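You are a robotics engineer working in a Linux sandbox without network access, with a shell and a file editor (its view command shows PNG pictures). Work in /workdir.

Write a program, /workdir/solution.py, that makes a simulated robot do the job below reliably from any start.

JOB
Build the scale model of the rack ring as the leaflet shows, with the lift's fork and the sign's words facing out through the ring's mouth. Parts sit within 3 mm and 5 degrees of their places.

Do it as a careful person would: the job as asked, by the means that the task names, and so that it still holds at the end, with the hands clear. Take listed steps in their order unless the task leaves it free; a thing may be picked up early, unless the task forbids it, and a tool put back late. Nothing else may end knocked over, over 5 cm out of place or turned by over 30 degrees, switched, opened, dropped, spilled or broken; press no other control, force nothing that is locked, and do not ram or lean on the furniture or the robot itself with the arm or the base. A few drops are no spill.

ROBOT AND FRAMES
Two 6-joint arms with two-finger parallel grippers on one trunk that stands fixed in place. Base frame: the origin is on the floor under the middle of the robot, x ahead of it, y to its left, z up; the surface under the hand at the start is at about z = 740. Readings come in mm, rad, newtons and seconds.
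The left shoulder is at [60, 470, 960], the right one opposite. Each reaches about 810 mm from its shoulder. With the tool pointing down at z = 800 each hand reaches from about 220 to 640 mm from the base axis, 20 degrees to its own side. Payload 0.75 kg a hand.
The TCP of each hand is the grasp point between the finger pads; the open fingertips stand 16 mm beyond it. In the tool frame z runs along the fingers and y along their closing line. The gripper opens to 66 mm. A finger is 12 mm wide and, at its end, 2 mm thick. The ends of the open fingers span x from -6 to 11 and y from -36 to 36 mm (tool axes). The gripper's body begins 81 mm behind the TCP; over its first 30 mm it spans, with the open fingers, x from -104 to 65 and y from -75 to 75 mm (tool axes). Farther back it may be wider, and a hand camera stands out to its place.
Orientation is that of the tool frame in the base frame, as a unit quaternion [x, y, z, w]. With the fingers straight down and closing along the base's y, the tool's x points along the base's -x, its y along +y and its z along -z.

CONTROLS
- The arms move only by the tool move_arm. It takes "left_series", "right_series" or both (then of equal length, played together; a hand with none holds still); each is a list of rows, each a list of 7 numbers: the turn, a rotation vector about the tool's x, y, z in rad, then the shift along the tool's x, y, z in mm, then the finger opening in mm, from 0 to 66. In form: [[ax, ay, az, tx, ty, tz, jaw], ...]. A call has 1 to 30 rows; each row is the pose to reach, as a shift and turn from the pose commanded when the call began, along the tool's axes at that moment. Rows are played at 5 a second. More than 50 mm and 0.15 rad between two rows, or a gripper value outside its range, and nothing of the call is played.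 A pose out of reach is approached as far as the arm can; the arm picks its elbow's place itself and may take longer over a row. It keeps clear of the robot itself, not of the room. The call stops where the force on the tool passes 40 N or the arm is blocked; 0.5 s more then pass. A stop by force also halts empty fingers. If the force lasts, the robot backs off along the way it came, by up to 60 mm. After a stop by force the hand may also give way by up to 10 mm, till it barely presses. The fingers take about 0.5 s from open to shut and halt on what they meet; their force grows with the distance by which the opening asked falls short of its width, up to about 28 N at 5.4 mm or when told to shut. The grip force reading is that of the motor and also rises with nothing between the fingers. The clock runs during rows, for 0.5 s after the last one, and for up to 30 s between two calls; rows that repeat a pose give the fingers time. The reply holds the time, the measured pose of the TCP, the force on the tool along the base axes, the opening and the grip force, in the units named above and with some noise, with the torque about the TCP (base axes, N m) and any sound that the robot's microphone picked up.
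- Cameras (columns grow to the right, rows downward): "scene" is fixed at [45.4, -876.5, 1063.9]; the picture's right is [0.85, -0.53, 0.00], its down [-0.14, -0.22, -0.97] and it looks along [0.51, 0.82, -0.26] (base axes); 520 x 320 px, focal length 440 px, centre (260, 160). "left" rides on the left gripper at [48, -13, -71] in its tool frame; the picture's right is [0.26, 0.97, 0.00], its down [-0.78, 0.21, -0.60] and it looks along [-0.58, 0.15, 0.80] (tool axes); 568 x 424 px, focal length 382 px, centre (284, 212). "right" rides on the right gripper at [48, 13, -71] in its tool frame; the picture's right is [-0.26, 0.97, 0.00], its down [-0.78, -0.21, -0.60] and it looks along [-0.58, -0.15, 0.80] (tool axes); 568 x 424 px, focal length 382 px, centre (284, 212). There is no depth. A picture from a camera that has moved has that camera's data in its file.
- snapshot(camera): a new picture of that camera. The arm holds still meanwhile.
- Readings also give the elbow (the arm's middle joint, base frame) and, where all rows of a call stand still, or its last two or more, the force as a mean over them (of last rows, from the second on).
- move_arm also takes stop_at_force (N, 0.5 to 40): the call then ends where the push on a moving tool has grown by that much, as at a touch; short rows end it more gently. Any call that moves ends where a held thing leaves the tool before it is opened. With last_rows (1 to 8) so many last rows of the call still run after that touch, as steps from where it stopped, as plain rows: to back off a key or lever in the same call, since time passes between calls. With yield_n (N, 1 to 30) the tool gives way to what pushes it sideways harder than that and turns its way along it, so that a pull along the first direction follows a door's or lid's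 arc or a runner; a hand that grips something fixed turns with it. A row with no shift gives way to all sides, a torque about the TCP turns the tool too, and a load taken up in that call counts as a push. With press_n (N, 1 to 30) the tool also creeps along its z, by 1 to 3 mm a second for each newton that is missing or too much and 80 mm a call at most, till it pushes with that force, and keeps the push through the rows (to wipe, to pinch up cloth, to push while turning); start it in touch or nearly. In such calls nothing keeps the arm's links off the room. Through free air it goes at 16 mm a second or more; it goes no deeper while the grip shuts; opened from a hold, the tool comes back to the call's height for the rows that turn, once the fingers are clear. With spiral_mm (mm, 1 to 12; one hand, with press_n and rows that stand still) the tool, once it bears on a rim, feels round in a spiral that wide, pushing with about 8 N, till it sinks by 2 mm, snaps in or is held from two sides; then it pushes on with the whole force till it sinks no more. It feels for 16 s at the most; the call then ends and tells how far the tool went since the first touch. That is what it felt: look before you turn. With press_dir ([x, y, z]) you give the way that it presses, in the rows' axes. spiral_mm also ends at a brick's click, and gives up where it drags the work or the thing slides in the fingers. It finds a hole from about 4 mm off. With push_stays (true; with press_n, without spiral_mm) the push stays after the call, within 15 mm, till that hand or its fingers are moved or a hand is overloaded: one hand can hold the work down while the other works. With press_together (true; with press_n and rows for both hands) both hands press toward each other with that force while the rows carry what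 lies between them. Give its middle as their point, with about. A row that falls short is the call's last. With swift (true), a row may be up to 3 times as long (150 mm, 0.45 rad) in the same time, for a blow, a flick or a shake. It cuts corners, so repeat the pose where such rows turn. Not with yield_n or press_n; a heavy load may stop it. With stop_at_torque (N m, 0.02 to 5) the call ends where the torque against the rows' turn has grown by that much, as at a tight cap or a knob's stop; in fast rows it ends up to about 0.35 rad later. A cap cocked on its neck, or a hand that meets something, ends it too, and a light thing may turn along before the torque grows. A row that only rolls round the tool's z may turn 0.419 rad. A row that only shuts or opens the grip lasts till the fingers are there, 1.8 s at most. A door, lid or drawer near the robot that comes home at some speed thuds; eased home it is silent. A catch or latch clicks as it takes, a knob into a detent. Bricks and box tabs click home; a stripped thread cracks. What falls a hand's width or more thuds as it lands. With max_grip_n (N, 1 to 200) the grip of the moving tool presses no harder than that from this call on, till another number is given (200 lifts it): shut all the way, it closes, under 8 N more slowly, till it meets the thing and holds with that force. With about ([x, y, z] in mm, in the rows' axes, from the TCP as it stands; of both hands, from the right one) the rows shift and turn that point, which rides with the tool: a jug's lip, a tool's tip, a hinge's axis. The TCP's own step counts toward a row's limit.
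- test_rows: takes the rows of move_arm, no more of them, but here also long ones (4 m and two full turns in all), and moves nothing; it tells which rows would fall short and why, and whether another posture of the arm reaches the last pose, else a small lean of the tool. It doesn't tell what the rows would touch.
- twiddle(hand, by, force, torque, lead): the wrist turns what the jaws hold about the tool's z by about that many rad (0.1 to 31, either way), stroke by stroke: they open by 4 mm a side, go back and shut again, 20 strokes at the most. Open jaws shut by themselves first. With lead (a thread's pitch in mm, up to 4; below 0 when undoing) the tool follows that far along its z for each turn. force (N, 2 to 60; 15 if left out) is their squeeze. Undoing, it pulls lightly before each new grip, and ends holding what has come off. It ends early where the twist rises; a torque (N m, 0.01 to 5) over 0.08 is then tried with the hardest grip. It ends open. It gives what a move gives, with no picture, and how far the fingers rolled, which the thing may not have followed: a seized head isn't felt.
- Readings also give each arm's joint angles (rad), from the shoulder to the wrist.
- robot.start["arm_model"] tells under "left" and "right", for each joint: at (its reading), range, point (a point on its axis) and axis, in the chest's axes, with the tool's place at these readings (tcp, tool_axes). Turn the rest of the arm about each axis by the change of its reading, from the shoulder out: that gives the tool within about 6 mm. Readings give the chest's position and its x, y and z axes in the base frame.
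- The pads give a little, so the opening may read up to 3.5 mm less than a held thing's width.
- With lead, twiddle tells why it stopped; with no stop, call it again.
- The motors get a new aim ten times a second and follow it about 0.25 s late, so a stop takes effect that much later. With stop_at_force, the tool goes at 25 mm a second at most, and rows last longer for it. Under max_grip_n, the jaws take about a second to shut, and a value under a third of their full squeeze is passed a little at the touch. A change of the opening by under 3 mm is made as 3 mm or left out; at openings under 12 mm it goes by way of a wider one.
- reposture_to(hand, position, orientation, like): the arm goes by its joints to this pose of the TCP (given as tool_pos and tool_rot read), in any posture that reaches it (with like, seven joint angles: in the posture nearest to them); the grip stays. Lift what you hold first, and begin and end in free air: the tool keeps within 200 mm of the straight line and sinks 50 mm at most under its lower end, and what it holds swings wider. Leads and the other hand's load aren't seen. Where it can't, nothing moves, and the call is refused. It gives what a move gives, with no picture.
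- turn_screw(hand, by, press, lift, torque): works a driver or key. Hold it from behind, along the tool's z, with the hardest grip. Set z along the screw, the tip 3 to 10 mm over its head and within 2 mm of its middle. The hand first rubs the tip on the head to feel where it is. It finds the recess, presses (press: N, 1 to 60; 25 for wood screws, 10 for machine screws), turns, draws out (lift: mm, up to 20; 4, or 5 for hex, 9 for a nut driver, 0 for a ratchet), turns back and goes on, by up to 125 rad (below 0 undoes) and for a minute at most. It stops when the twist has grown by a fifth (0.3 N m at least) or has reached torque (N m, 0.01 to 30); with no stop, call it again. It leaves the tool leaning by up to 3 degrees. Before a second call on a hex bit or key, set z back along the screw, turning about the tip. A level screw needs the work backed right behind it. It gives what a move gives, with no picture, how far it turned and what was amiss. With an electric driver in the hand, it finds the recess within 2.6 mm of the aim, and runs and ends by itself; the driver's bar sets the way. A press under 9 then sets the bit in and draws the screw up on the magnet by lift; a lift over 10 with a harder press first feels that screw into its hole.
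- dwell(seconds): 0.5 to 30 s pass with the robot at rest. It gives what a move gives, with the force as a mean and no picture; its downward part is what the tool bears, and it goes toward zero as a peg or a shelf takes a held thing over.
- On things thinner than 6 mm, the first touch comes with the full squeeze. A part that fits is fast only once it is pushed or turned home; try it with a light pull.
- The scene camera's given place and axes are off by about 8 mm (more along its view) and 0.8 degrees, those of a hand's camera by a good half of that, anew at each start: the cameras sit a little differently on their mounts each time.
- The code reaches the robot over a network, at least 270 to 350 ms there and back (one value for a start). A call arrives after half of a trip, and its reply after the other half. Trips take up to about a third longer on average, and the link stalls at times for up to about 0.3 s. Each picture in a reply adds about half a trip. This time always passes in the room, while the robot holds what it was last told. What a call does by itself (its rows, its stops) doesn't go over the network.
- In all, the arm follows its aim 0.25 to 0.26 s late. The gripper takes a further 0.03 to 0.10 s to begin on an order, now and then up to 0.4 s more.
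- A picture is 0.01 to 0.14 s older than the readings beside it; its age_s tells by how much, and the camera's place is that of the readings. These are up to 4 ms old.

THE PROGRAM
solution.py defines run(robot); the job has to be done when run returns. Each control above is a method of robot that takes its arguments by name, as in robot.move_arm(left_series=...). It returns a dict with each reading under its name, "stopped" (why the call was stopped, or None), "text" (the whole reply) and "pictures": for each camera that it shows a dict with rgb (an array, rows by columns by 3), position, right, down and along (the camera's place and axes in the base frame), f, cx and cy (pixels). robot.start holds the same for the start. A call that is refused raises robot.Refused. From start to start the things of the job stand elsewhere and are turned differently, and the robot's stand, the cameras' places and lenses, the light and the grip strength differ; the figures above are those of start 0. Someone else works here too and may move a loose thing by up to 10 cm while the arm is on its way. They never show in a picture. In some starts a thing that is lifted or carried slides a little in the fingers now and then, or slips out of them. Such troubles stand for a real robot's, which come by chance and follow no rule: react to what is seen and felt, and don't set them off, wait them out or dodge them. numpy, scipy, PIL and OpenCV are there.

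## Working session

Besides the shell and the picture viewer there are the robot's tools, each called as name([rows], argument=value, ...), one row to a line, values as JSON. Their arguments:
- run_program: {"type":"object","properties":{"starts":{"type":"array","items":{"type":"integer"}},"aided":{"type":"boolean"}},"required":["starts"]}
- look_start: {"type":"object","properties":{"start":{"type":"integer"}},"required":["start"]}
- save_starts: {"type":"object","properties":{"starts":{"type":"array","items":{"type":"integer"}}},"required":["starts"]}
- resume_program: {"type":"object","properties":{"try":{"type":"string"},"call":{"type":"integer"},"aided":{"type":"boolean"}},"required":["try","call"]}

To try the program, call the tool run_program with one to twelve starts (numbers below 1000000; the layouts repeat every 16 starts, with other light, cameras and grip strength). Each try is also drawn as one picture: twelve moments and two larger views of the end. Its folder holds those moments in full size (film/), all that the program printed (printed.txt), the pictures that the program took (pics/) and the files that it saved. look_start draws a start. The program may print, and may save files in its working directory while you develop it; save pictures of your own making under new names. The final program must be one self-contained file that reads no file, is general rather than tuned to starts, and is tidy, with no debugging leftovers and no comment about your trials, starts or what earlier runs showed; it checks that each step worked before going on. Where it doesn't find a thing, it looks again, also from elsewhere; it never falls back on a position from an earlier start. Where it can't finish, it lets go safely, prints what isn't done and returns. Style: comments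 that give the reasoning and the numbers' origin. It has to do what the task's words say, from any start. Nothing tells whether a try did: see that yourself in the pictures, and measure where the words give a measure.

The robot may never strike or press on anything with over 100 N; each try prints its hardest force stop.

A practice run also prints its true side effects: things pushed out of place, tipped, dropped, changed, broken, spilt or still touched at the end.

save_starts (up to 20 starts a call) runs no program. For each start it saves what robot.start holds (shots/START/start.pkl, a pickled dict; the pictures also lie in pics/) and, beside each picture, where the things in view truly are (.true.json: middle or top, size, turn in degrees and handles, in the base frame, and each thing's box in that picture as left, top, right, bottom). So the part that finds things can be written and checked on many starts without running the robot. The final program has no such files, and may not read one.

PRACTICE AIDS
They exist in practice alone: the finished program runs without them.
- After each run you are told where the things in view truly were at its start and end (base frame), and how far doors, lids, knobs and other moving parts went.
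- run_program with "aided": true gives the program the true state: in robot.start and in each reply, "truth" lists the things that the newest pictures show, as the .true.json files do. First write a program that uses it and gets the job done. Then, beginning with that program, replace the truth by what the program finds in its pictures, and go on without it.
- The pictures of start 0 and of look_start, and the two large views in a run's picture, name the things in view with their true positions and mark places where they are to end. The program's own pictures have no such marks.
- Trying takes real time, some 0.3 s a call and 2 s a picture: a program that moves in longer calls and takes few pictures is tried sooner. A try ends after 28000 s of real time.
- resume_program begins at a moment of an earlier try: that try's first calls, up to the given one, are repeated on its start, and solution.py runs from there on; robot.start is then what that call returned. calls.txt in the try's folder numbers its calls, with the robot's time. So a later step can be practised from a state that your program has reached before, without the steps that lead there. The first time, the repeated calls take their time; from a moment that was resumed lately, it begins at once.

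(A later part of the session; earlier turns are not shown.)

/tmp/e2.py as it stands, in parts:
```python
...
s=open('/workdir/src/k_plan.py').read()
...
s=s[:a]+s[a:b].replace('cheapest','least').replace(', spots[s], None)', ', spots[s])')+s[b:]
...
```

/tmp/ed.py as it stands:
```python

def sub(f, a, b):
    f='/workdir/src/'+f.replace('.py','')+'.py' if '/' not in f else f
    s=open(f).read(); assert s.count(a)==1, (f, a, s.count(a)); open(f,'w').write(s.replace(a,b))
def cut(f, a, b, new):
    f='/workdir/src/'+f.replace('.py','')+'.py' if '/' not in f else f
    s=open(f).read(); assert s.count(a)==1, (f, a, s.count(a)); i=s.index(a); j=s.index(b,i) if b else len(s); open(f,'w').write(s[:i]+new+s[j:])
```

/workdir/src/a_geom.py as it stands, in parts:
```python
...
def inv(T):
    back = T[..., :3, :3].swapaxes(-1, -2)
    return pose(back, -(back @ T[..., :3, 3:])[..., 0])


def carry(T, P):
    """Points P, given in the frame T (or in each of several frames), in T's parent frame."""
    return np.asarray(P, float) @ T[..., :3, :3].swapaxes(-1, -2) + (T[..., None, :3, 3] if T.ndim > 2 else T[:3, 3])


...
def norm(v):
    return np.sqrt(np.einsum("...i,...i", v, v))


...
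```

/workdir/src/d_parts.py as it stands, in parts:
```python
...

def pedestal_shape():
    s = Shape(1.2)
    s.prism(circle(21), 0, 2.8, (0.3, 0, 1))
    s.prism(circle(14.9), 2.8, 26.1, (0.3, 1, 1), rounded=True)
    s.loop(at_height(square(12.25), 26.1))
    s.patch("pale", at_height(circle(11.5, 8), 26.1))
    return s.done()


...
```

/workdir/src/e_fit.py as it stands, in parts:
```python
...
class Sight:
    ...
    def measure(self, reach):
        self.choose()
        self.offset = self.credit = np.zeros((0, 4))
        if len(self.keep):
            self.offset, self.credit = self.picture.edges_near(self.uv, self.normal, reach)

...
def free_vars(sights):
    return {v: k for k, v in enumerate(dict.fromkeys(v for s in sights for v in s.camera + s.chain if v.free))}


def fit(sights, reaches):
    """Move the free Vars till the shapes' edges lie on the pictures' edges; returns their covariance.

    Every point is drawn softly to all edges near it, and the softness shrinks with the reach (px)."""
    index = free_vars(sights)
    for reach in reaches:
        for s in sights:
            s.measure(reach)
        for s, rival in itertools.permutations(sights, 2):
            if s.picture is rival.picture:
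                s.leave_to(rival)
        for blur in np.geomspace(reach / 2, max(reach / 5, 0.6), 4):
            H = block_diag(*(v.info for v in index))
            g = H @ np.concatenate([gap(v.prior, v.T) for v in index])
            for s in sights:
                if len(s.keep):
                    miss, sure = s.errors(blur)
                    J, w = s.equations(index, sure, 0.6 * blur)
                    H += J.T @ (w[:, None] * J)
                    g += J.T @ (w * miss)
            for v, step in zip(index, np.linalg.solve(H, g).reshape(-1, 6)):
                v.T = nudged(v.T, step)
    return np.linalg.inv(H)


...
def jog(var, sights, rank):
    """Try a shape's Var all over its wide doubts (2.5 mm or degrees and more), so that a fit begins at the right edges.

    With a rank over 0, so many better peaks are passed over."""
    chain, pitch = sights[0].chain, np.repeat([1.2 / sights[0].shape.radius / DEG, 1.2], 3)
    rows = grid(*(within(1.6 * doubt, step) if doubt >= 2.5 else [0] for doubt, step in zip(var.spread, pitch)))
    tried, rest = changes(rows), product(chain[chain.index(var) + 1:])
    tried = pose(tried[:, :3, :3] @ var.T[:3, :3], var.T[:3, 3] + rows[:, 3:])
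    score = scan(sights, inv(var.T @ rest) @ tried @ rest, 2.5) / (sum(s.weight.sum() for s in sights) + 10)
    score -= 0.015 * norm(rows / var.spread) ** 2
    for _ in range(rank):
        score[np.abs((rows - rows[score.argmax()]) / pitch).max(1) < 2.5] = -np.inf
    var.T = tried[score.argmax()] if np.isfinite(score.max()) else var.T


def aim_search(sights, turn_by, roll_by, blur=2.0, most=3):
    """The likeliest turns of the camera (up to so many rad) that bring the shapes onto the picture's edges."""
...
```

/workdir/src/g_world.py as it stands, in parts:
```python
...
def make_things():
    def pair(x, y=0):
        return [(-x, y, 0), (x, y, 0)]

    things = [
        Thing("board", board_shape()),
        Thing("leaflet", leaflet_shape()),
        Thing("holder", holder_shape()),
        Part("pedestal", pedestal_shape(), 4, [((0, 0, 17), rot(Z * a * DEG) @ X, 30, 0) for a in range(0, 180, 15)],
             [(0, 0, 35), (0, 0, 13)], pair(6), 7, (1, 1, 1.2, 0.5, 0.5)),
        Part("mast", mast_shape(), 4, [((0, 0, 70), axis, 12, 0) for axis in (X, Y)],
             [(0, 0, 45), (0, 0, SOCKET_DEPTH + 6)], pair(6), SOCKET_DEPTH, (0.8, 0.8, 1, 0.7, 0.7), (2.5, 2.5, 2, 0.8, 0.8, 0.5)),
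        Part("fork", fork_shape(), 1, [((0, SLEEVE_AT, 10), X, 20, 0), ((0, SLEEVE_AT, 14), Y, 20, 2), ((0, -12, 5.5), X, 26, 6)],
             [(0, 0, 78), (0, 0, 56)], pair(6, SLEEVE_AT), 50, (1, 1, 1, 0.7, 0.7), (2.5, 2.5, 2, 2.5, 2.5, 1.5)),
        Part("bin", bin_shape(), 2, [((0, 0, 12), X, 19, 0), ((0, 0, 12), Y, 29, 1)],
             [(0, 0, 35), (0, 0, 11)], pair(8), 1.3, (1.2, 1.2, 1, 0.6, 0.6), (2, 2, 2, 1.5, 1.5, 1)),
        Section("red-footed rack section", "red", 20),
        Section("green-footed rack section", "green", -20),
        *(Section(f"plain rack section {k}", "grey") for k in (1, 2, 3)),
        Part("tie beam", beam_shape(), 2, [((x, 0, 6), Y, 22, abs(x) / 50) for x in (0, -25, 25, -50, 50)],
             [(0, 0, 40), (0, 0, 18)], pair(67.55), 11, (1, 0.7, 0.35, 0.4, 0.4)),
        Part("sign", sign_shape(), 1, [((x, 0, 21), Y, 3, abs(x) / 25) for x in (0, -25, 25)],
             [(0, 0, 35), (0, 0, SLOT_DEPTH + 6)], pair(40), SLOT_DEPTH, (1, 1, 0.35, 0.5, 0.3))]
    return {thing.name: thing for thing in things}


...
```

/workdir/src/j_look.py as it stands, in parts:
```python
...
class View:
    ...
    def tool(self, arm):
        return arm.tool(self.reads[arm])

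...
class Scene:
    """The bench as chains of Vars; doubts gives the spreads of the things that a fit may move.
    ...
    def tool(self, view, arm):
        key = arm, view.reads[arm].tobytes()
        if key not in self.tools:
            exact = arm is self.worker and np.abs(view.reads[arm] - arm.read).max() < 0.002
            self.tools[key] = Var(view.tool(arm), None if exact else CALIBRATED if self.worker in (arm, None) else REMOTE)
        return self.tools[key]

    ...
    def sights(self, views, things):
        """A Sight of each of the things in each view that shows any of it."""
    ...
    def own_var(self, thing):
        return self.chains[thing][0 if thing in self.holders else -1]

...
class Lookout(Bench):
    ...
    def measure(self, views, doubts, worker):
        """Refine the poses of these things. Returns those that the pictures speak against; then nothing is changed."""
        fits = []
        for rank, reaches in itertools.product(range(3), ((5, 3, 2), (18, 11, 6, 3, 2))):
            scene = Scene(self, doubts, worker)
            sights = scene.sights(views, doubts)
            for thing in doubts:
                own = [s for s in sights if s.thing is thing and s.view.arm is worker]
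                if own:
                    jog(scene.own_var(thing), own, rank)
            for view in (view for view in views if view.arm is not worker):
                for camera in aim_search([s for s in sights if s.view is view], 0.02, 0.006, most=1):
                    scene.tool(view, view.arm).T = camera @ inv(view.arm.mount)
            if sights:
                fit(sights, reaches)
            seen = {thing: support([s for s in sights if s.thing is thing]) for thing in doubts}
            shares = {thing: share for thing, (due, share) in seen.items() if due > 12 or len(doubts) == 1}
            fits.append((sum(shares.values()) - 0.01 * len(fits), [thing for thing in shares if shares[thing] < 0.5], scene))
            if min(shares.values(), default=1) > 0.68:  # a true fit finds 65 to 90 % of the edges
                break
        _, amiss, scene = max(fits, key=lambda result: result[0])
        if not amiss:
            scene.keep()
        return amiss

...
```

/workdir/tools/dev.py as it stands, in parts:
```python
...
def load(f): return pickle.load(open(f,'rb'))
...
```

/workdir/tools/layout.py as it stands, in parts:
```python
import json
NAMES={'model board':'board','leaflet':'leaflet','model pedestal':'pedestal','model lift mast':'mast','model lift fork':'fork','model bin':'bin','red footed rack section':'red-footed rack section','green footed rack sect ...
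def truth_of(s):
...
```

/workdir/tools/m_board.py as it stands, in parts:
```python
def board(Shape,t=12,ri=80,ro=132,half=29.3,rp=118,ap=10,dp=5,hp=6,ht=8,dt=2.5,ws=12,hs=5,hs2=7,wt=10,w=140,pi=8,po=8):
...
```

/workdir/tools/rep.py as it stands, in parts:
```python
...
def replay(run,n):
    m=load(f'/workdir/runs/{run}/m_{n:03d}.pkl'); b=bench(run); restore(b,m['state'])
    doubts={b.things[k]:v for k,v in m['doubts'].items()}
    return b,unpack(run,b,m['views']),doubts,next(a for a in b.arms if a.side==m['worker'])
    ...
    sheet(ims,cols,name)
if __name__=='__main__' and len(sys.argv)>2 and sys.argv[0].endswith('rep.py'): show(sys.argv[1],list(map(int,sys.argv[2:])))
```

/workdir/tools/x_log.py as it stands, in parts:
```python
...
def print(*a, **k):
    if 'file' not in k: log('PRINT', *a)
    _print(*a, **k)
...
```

```bash
cd /workdir && export OMP_NUM_THREADS=1 OPENBLAS_NUM_THREADS=1; cat > tools/eval_held.py <<'E'
# replays the two-view measures of held parts and compares with the logged truth
exec(open('/workdir/tools/rep.py').read().replace("__main__","x"))
import time
NAMES={'pedestal':'model pedestal','mast':'model lift mast','fork':'model lift fork','bin':'model bin','tie beam':'model tie beam','sign':'model sign'}
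def err(b,part,truth):
    tb=[t for t in truth if t['name']=='model board']
    if not tb: return None
    c=carry(part.T,(part.shape.corners.min(0)+part.shape.corners.max(0))/2); cb=carry(b.board.T,[0,0,10])
    ts=[t for t in truth if (t['name']==NAMES[part.name] if part.name in NAMES else 'rack' in t['name'])]
    if not ts: return None
    t=min(ts,key=lambda t:norm(np.array(t['centre'])-c))
    d=(c-cb)-(np.array(t['centre'])-tb[0]['centre'])
    if norm(d)>15: return None
    return np.r_[np.degrees(np.arccos(np.clip(part.T[:3,2]@b.board.T[:3,2],-1,1)))-t['tilt'],d]
rows=[]; t0=time.time()
for run in sys.argv[2:]:
    count=collections.Counter()
    for f in sorted(glob.glob(f'/workdir/runs/{run}/m_*.pkl')):
        m=load(f); ld=m['state']['arms'][m['worker']]['load']
        if not ld or len(m['views'])!=2: continue
        count[ld]+=1
        if count[ld]>(4 if ld=='sign' else 2): continue
        n=int(f[-7:-4]); b,views,doubts,w=replay(run,n); amiss=b.measure(views,doubts,w); e=err(b,w.load,m['truth'])
        ss=Scene(b,doubts,w).sights(views,[w.load])
        if e is not None: rows.append((run,n,ld.split()[0] if 'rack' not in ld else 'rack',e,bool(amiss)))
pickle.dump(rows,open(sys.argv[1],'wb')); print(len(rows),time.time()-t0)
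E
cat > /tmp/cmp.py <<'E'
import pickle,sys,numpy as np
np.set_printoptions(precision=2,suppress=True,linewidth=200)
R=[sum((pickle.load(open(f'/tmp/{a}{k}.pkl','rb')) for k in 'ab'),[]) for a in sys.argv[1:]]
for nm in dict.fromkeys(r[2] for r in R[0]):
    print('%-9s'%nm,*['n%d rms %s big %d amiss %d |'%(len(E),np.sqrt((E**2).mean(0)),(np.abs(E).max(1)>2).sum(),sum(r[4] for r in rows if r[2]==nm)) for rows in R for E in [np.array([r[3] for r in rows if r[2]==nm])]])
print([(r[0][4:],r[1],r[2],np.round(r[3],1).tolist()) for r in R[-1] if np.abs(r[3]).max()>2.4][:14])
E
cat > /tmp/ev.sh <<'E'
cd /workdir; export OMP_NUM_THREADS=1 OPENBLAS_NUM_THREADS=1
python tools/eval_held.py /tmp/$1a.pkl 028_start7 028_start5 028_start0 & python tools/eval_held.py /tmp/$1b.pkl 028_start1 028_start2 028_start13; wait
E
head -12 tools/dev.py; bash /tmp/ev.sh old
python - <<'E'
exec(open('/tmp/ed.py').read())
cut('j_look',"            for thing in doubts:\n                own =","            seen = {thing","""            for thing in doubts:
                if thing is not worker.load:
                    jog(scene.own_var(thing), [s for s in sights if s.thing is thing and s.view.arm is worker], rank)
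            for view in (view for view in views if view.arm is not worker):
                for camera in aim_search([s for s in sights if s.view is view], 0.02, 0.006, most=1):
                    scene.tool(view, view.arm).T = camera @ inv(view.arm.mount)
            if worker.load in doubts:  # what stands still first settles the cameras; then all of them can tell the hold
                fit([s for s in sights if s.thing is not worker.load], reaches)
                jog(scene.own_var(worker.load), [s for s in sights if s.thing is worker.load], rank)
            fit(sights, reaches)
""")
sub('e_fit',"""    index = free_vars(sights)
    for reach in reaches:""","""    index = free_vars(sights)
    if not index:
        return None
    for reach in reaches:""")
sub('e_fit','''    With a rank over 0, so many better peaks are passed over."""
''','''    With a rank over 0, so many better peaks are passed over."""
    if not sights:
        return
''')
E
bash /tmp/ev.sh new; python /tmp/cmp.py old new
```

```text
import glob,pickle,sys,os
_ns=globals()
for _f in sorted(glob.glob('/workdir/src/*.py')):
    exec(compile(open(_f).read(),_f,'exec'),_ns)
np.set_printoptions(precision=2,suppress=True,linewidth=200)
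def load(f): return pickle.load(open(f,'rb'))
def draw(sights,scale=2,img=None,crop=None):
    p=sights[0].picture
    im=cv2.resize(p.rgb,None,fx=scale,fy=scale,interpolation=cv2.INTER_CUBIC) if img is None else img
    for s in sights:
        s.measure(3)
        if not len(s.keep): continue
72 60.0987286567688
69 66.07291960716248
72 91.58340191841125
68 111.24041247367859
pedestal  n12 rms [0.39 0.38 0.57 0.31] big 0 amiss 0 | n12 rms [0.39 0.38 0.57 0.31] big 0 amiss 0 |
mast      n12 rms [0.39 0.42 0.49 0.49] big 0 amiss 0 | n12 rms [0.4  0.43 0.49 0.49] big 0 amiss 0 |
fork      n12 rms [0.52 0.25 0.38 0.84] big 0 amiss 0 | n12 rms [0.52 0.25 0.38 0.84] big 0 amiss 0 |
bin       n12 rms [2.02 0.41 0.5  0.65] big 7 amiss 0 | n12 rms [1.98 0.42 0.5  0.64] big 7 amiss 0 |
rack      n60 rms [0.4  0.93 0.95 0.91] big 6 amiss 0 | n60 rms [0.4  0.97 0.95 0.92] big 6 amiss 0 |
tie       n12 rms [0.68 0.55 0.68 0.38] big 0 amiss 0 | n12 rms [0.68 0.54 0.68 0.39] big 0 amiss 0 |
sign      n21 rms [2.12 1.26 2.79 2.79] big 14 amiss 0 | n20 rms [2.32 0.76 1.63 3.03] big 9 amiss 0 |
[('start7', 46, 'bin', [-2.5, 0.3, 0.2, 0.8]), ('start7', 85, 'rack', [0.3, -2.5, -1.7, -1.6]), ('start7', 86, 'rack', [-0.6, -2.7, -1.6, -1.6]), ('start7', 146, 'sign', [6.0, -1.6, 2.3, -9.9]), ('start7', 147, 'sign', [-0.6, -0.3, 0.3, -4.8]), ('start5', 33, 'bin', [-2.8, 0.7, -0.1, -0.1]), ('start5', 97, 'sign', [0.0, -0.1, -0.2, -4.6]), ('start5', 98, 'sign', [-3.6, 0.2, -0.9, -4.2]), ('start5', 99, 'sign', [-3.5, -0.3, -0.8, -0.6]), ('start5', 100, 'sign', [-2.7, -2.5, -0.2, -0.5]), ('start0', 99, 'sign', [-0.3, 0.2, 1.7, -3.7]), ('start1', 78, 'rack', [-0.2, 1.2, 1.2, -3.2]), ('start1', 79, 'rack', [0.7, 1.2, 0.2, -2.4]), ('start1', 120, 'sign', [-2.8, -0.5, 1.3, -2.0])]
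```

```bash
cd /workdir; ls; ls src tools keep; wc -l src/*; cat tools/mk.sh; cat /tmp/ed.py
```

```text
data
keep
pics
runs
shots
solution.py
src
start0
tools
view
keep:
src_028

src:
a_geom.py
b_kin.py
c_shape.py
d_parts.py
e_fit.py
f_find.py
g_world.py
h_arm.py
i_bench.py
j_look.py
k_plan.py
l_build.py

tools:
base0.py
cal2.py
cal3.py
calfit.py
chk_hand.py
crops.py
dev.py
errfit.py
eval_held.py
expl.py
feas.py
fit_board.py
fit_finger.py
fit_rack.py
fit_rack2.py
fit_small.py
fit_small2.py
kin.py
layout.py
m_board.py
m_small.py
mk.sh
mont.py
pfit.py
rep.py
simarm.py
surv.py
up.py
x_cal.py
x_fric.py
x_jit.py
x_log.py
x_servo.py
x_steps.py
x_survey.py
    97 src/a_geom.py
    94 src/b_kin.py
   134 src/c_shape.py
   191 src/d_parts.py
   317 src/e_fit.py
    59 src/f_find.py
   184 src/g_world.py
   194 src/h_arm.py
   145 src/i_bench.py
   369 src/j_look.py
   140 src/k_plan.py
   371 src/l_build.py
  2295 total
#!/bin/bash
# builds solution.py from the sources, plus any extra files given
cd /workdir; cat src/*.py "$@" > solution.py; python -c "import ast;ast.parse(open('/workdir/solution.py').read())"

def sub(f, a, b):
    f='/workdir/src/'+f.replace('.py','')+'.py' if '/' not in f else f
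    s=open(f).read(); assert s.count(a)==1, (f, a, s.count(a)); open(f,'w').write(s.replace(a,b))
def cut(f, a, b, new):
    f='/workdir/src/'+f.replace('.py','')+'.py' if '/' not in f else f
    s=open(f).read(); assert s.count(a)==1, (f, a, s.count(a)); i=s.index(a); j=s.index(b,i) if b else len(s); open(f,'w').write(s[:i]+new+s[j:])
```

```bash
cd /workdir; cat src/h_arm.py; cat src/i_bench.py
```

```text
# ======================================================================================
# Driving a soft arm
# ======================================================================================

class Trouble(Exception):
    """A step that didn't work out."""


class GiveUp(Exception):
    """The job can't be finished."""


OPEN = 66.0
# Measured from readings against commands, per joint: the sag (rad per N m of weight), the lag that
# friction usually leaves (rad) and the most that it leaves in free air.
SAG = np.array([0, 2.7, 2.7, 9, 9, 0]) / 1000
USUAL_LAG = np.array([5.5, 11.5, 7.5, 3, 3.5, 4.5]) / 1000
MOST_LAG = np.array([13, 21, 17, 14, 16, 24]) / 1000
BAND = np.array([5, 10, 6.5, 1.8, 1.8, 3]) / 1000  # the lag at which a joint follows a slow command
TOUCH = 4.5  # mm of commanded descent without progress that show contact; the arm gives about 1 mm per N
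LEVER = 280.0  # mm that one rad of turn counts for, so that both row limits are met alike


def span(A, B):
    """How far apart tool poses are, in mm of shift or its worth in turn."""
    cosine = ((A[..., :3, :3] * B[..., :3, :3]).sum((-1, -2)) - 1) / 2
    return np.maximum(norm(A[..., :3, 3] - B[..., :3, 3]), LEVER * np.arccos(cosine.clip(-1, 1)))


def timed(side, Q, pace):
    """One posture per row along Q, at most pace mm apart, starting and ending gently."""
    T = forward(side, Q)
    steps = np.maximum(span(T[1:], T[:-1]), LEVER * np.abs(np.diff(Q, axis=0)).max(1) * 0.7) + 1e-6
    done = np.cumsum(steps) - steps / 2
    speed = np.minimum(pace, np.sqrt(2 * 14 * np.minimum(done, steps.sum() - done)))  # 14 mm per row squared
    clock = np.r_[0, np.cumsum(steps / speed)]
    ticks = np.linspace(0, clock[-1], int(np.ceil(clock[-1])) + 1)[1:]
    return np.stack([np.interp(ticks, clock, q) for q in Q.T], 1)


class Arm:
    """Postures are true ones: the readings, corrected by the joints' offsets and the tilt of the arm's foot."""

    def __init__(self, robot, side):
        self.robot, self.side = robot, side
        self.offset, self.tilt, self.bias = np.zeros(6), np.zeros(2), np.zeros(6)
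        self.load = self.hold = self.span = None  # the held Part, its pose in the tool's frame, and its width
        self.jaw, self.aim = OPEN, None  # as commanded
        self.trail = np.zeros(6)  # where each joint stands in its band of friction
        self.note(robot.start)
        self.lens = Picture(robot.start["pictures"][side])  # stands in for pictures yet to be taken
        self.mount = self.given_mount = inv(self.tool()) @ self.lens.given

    def note(self, reply):
        self.read, self.width = joints_read(self.side, reply), reply[self.side + "_width"]
        if self.load:
            self.load.T = self.tool() @ self.hold

    def stance(self):
        return shift(SHOULDER[self.side]) @ turn([*self.tilt, 0]) @ shift(-SHOULDER[self.side])

    def tool(self, read=None):
        return self.stance() @ forward(self.side, (self.read if read is None else read) + self.offset)

    def posture(self):
        return inverse(self.side, self.tool())

    def reading_at(self, Q):
        return inverse(self.side, inv(self.stance()) @ forward(self.side, Q)) - self.offset

    def solve(self, T):
        Q = inverse(self.side, T)
        if np.min(slack(Q)) < -0.06:
            raise Trouble("the pose is out of reach")
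        return Q

    def sag(self, q):
        return SAG * gravity(self.side, q) + self.bias

    def rest(self):
        """Put the command where the arm is. Rows are relative to it, and no reading tells it."""
        aim = self.read - self.sag(self.read)
        T = forward(self.side, aim)
        self.note(self.robot.reposture_to(hand=self.side, position=T[:3, 3], like=np.insert(aim, 2, 0),
                                          orientation=Rotation.from_matrix(T[:3, :3]).as_quat()))
        self.aim = aim

    def send(self, aims, jaws):
        """Play commanded postures as rows."""
        rows = [(self.aim, self.jaw)]
        for aim, jaw in zip(aims, np.broadcast_to(jaws, len(aims))):
            last = rows[-1][0]
            parts = 1 + int(span(forward(self.side, aim), forward(self.side, last)) / 41)
            rows += [(last + (aim - last) * (k + 1) / parts, float(jaw)) for k in range(parts)]
        for batch in (rows[k:k + 30] for k in range(1, len(rows), 30)):
            moves = inv(forward(self.side, self.aim)) @ forward(self.side, np.array([aim for aim, _ in batch]))
            series = [[*rotvec(M[:3, :3]), *M[:3, 3], jaw] for M, (_, jaw) in zip(moves, batch)]
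            reply = self.robot.move_arm(**{self.side + "_series": np.array(series)})
            self.aim, self.jaw = batch[-1]
            self.note(reply)
            if reply["stopped"] or "as far as the arm can" in reply["text"]:
                self.rest()
                raise Trouble(f"the {self.side} arm was stopped: {reply['stopped'] or 'out of reach'}")

    def lag(self):
        """How far each joint stands from where its command would put it without friction."""
        return self.read - self.aim - self.sag(self.read)

    def play(self, Q, jaw=None):
        """Run through postures. Each joint's command leads it by its sag and by its friction's lag."""
        lag = self.lag().clip(-MOST_LAG, MOST_LAG) * [1, 1, 1, 0, 0, 0]
        aims, start, anchor, way = [], self.read, self.read, np.zeros(6)
        for q in self.reading_at(Q):
            moves = np.abs(q - anchor) > 5e-4
            way, anchor = np.where(moves, np.sign(q - anchor), way), np.where(moves, q, anchor)
            lag = np.where(moves, -way * USUAL_LAG, lag)
            aims.append(q - self.sag(q) - lag)
        self.send(aims, self.jaw if jaw is None else jaw)
        # Long moves show how far the middle of the friction band is from the sag as reckoned.
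        self.bias += 0.15 * (self.lag() + way * USUAL_LAG).clip(-0.01, 0.01) * (np.abs(self.read - start) > 0.03)
        self.trail = self.lag().clip(-BAND, BAND)

    def line(self, T, start=None):
        """Postures along the straight way to a tool pose."""
        start = self.tool() if start is None else start
        d = gap(T, start)
        return self.solve(np.array([nudged(start, d * u) for u in np.linspace(0, 1, 3 + int(span(T, start) / 4))]))

    def glide(self, T, pace):
        """Straight to a tool pose; friction leaves it 1 to 3 mm off."""
        self.play(timed(self.side, self.line(T), pace))

    def slide(self, by):
        """Shift the command without turning it, and note where that leaves each joint in its band."""
        aim, read = self.aim, self.read
        self.send([inverse(self.side, shift(by) @ forward(self.side, aim))], self.jaw)
        asked, moved = self.aim - aim, self.read - read
        dragged = np.sign(asked) * moved > 6e-4
        self.trail = np.where(dragged, -np.sign(asked) * BAND, (self.trail + moved - asked).clip(-BAND, BAND))

    def creep(self, point, by):
        """Move a point of the tool by a few mm.

        A turn of the command reaches the motors in jumps of about 0.01 rad, which jolt the wrist, so the command is
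        only shifted. A joint follows once it trails at the edge of its band; the shift is sought that allows for that."""
        J, per_mm = jacobian(self.side, self.posture(), point)[3:], np.linalg.inv(jacobian(self.side, self.aim))[:, 3:]
        best, care = np.zeros(3), np.array([1, 1, 0.4])
        for size in (9, 3, 0.8):
            tried = best + size * grid(*[within(1, 0.2)] * 3)
            trails = self.trail - tried @ per_mm.T
            held = trails.clip(-BAND, BAND)
            doubt = 0.1 * norm((held - self.trail) * norm(J.T * care))  # crossing a band is never exact
            best = tried[np.argmin(np.hypot(norm(((held - trails) @ J.T - by) * care), doubt))]
        self.slide(best)

    def misses(self, frame, goal, gate):
        """How a frame that rides on the tool stands to a goal: the gap, the gap in gates, and the height over it.

        gate: how far off it should pass at most, as three turns (degrees) and two shifts, in level axes with the goal's yaw."""
        miss = gap(goal, self.tool() @ frame)
        return miss, (miss.reshape(2, 3) @ rot(Z * yaw_of(goal))).ravel()[:5] / gate / [DEG, DEG, DEG, 1, 1], -miss[5]

    def poise(self, frame, goal, gate):
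        """Stop 8 mm over the goal, coming from above, as joints that keep their direction follow best.

        Friction leaves the turns a little different each time, so it is repeated till they are within the gate."""
        for _ in range(5):
            self.glide(shift(16 * Z) @ goal @ inv(frame), 10)
            self.glide(shift(10 * Z) @ goal @ inv(frame), 4)
            self.slide(-2 * Z)
            if np.abs(self.misses(frame, goal, gate)[1][:3]).max() < 1:
                break

    def home_in(self, frame, goal, gate, depth):
        """Steer a poised frame down through its goal, and so many mm on. False if something stops it."""
        (miss, off, height), owed = self.misses(frame, goal, gate), 0.0
        for step in range(30):
            if height < 0.5 - depth:
                return True
            waits = norm(off[3:]) > 1 and height > 0.5 and step < 16
            sink = np.clip(height - 3.5, 0.2, 1.5) if waits else np.clip(height + depth, 1.0, 2.0)
            self.creep(frame[:3, 3], np.r_[miss[3:5] * (height > -0.5), -sink])
            before, (miss, off, height) = height, self.misses(frame, goal, gate)
            owed = 0.0 if before - height > 0.4 * sink else owed + sink - before + height
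            if owed > TOUCH + 1.5:
                break
        return False

    def grip(self, jaws):
        """Work the fingers through these openings, with every joint's command mid-band so that nothing springs."""
        jaws = np.r_[self.jaw, np.clip(jaws, 0, OPEN)]
        self.send([self.read - self.sag(self.read)] * len(jaws), jaws)


# ======================================================================================
# Getting about the bench
# ======================================================================================

MARGIN = 24.0  # mm kept clear in quick moves: sag, trailing and cut corners take up to about 15
POINTING_DOWN = pose(np.diag([-1.0, 1, -1]))


class NoWay(Trouble):
    """No clear route was found, so nothing has moved."""


def keep_out(outline, height):
    """A block of space that may hold something that hasn't been seen."""
    shape = Shape(1e3)
    shape.prism(outline, 0, height)
    block = Thing("unseen", shape.done())
    block.T = shift(0, 0, TABLE)
    return block


class Bench:
    def __init__(self, robot):
        self.robot, self.things = robot, make_things()
        self.board = self.things["board"]
        self.filled = {"board": self.board}  # place: the part that has been put there
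        self.arms = [Arm(robot, side) for side in SHOULDER]
        self.rng = np.random.default_rng(0)
        self.lost = {}  # thing: where it was last, and a block over all the room that it may now take up
        # No part is over 120 mm high; the leaflet, 265 mm high, stands at the back.
        self.unseen = [keep_out(rect(150, 1200, -900, 900), 135), keep_out(rect(600, 1200, -900, 900), 280)]

    def other(self, arm):
        return self.arms[arm is self.arms[0]]

    def holder_of(self, thing):
        return next((arm for arm in self.arms if arm.load is thing), None)

    def known(self):
        return [thing for thing in self.things.values() if thing.T is not None]

    def obstacles(self, *but):
        return [thing for thing in self.known() if thing not in but] + self.unseen + [block for _, block in self.lost.values()]

    def balls(self, arm, Q=None):
        """An arm as an obstacle, swollen because the robot keeps its own distance from itself."""
        centres, radii, _ = arm_balls(arm.side, np.atleast_2d(arm.posture() if Q is None else Q), arm.jaw)
        return centres.reshape(-1, 3), np.tile(np.ceil(radii / 15) * 15 + 15, len(centres))

    def gaps(self, arm, Q, jaw, balls):
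        load = carry(arm.hold, arm.load.dots) if arm.load else None
        return clearance(arm.side, Q, jaw, self.obstacles(arm.load), load, balls)

    def leg(self, arm, a, b):
        """Postures from a to b, straight in the joints; the wrist keeps a load upright where it can."""
        length = max(span(*forward(arm.side, np.array([a, b]))), 450 * np.abs(a - b).max())
        Q = np.linspace(a, b, 3 + int(length / 14))
        if arm.load:
            T = forward(arm.side, Q)
            up = (T @ arm.hold)[:, :3, 2]
            wanted = unit(np.linspace(up[0], up[-1], len(Q)))
            turns = unit(np.cross(up, wanted)) * np.arccos((up * wanted).sum(1).clip(-1, 1))[:, None]
            R = Rotation.from_rotvec(turns).as_matrix() @ T[:, :3, :3]
            level = inverse(arm.side, pose(R, wrist_of(T) + WRIST_TO_TCP * R[..., 2]))
            if slack(level).min() > -0.06 and np.abs(np.diff(level, axis=0)).max() < 0.2:
                return level
        return Q

    def vias(self, arm, ends, scatter):
        """Postures to pass through: raised along the direct way, drawn back from its ends, and so many at random."""
        direct = self.leg(arm, *ends)
        bases = forward(arm.side, direct[np.linspace(0, len(direct) - 1, 4).astype(int)])
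        raised = [shift(Z * up + back * unit((SHOULDER[arm.side] - T[:3, 3]) * [1, 1, 0])) @ T
                  for T in bases for up, back in ((45, 0), (90, 0), (140, 20), (200, 50), (90, 90), (170, 140), (30, 70))]
        backed = [shift(Z * up) @ T @ shift(-back * Z) for T in bases[[0, -1]] for back in (40, 100) for up in (0, 40)]
        random = self.rng.choice(ends, scatter) + self.rng.normal(size=(scatter, 6)) * self.rng.uniform(0.05, 0.4, (scatter, 1))
        Q = np.vstack([inverse(arm.side, np.array(raised + backed)), random, self.home(arm)])
        return Q[slack(Q) > 0]

    def route(self, arm, goal, jaw, margin):
        """The shortest clear chain of legs; None if there is none."""
        ends, balls = np.array([arm.posture(), goal]), self.balls(self.other(arm))
        poses, room = forward(arm.side, ends), self.gaps(arm, ends, jaw, balls)

        def clear(Q):  # near the ends, where it is slow, the way may be as narrow as they are
            need = (room - 2 + (margin / 54) ** 2 * span(forward(arm.side, Q)[:, None], poses)).min(1)
            return self.gaps(arm, Q, jaw, balls) >= np.minimum(need, margin)

        vias = self.vias(arm, ends, 0 if margin == MARGIN else 120)
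        nodes = np.vstack([ends, vias[clear(vias)]])
        T = forward(arm.side, nodes)
        cost = np.maximum(span(T[:, None], T), LEVER * np.abs(nodes[:, None] - nodes).max(-1)) + 120  # a stop's worth
        legs = {}
        for _ in range(150):
            length, before = shortest_path(cost, indices=0, return_predecessors=True)
            if not np.isfinite(length[1]):
                break
            chain = [1]
            while chain[0]:
                chain.insert(0, before[chain[0]])
            for i, j in zip(chain, chain[1:]):
                if (i, j) not in legs:
                    legs[i, j] = self.leg(arm, nodes[i], nodes[j])
                    if not clear(legs[i, j]).all():
                        cost[i, j] = np.inf
                        break
            else:
                return [legs[step] for step in zip(chain, chain[1:])]
        return None

    def home(self, arm):
        """High over the arm's own side, out of the other's way."""
        return inverse(arm.side, shift(330, 0.85 * SHOULDER[arm.side][1], 1010) @ POINTING_DOWN)

    def travel(self, arm, goal, jaw=None, may_park=True):
        """Go to a posture, slowly where only a narrow way is found. The jaws shut at the start, or open at the end."""
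        jaw, other = arm.jaw if jaw is None or arm.load else jaw, self.other(arm)
        narrow = min(jaw, arm.jaw)
        if may_park and clearance(arm.side, goal, jaw, [], other=self.balls(other), table=False)[0] < 0.5 * MARGIN:
            self.park(other)
        for margin, pace in ((MARGIN, 30 if arm.load else 37), (MARGIN / 2, 14)):
            legs = self.route(arm, goal, arm.width if arm.load else narrow, margin)
            if legs is None and may_park and self.park(other):
                legs = self.route(arm, goal, arm.width if arm.load else narrow, margin)
            if legs:
                Q = np.vstack([np.vstack([timed(arm.side, leg, pace), leg[-1]]) for leg in legs])
                return arm.play(Q, np.where(np.arange(len(Q)) < len(Q) - 3, narrow, jaw))
        raise NoWay(f"no clear way for the {arm.side} arm")

    def park(self, arm):
        """Send an arm home; True if it had to move for that."""
        away = np.abs(arm.posture() - self.home(arm)).max() > 0.1
        if away:
            self.travel(arm, self.home(arm), may_park=False)
        return away

    def viewpoints(self, arm, target, distance, steepness, balls=None, most=150):
        """Clear postures that aim the arm's camera at a point, from within these distances and angles."""
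        around, roll = self.rng.uniform(0, 2 * np.pi, (2, 4000))
        R = spin(2, around) @ spin(1, (90 + self.rng.uniform(*steepness, 4000)) * DEG) @ spin(2, roll)
        Q = inverse(arm.side, pose(R, target - self.rng.uniform(*distance, (4000, 1)) * R[..., 2]) @ inv(arm.mount))
        Q = Q[slack(Q) > 0.06][:4 * most]
        return Q[self.gaps(arm, Q, OPEN, balls) > MARGIN + 2][:most] if len(Q) else Q
```

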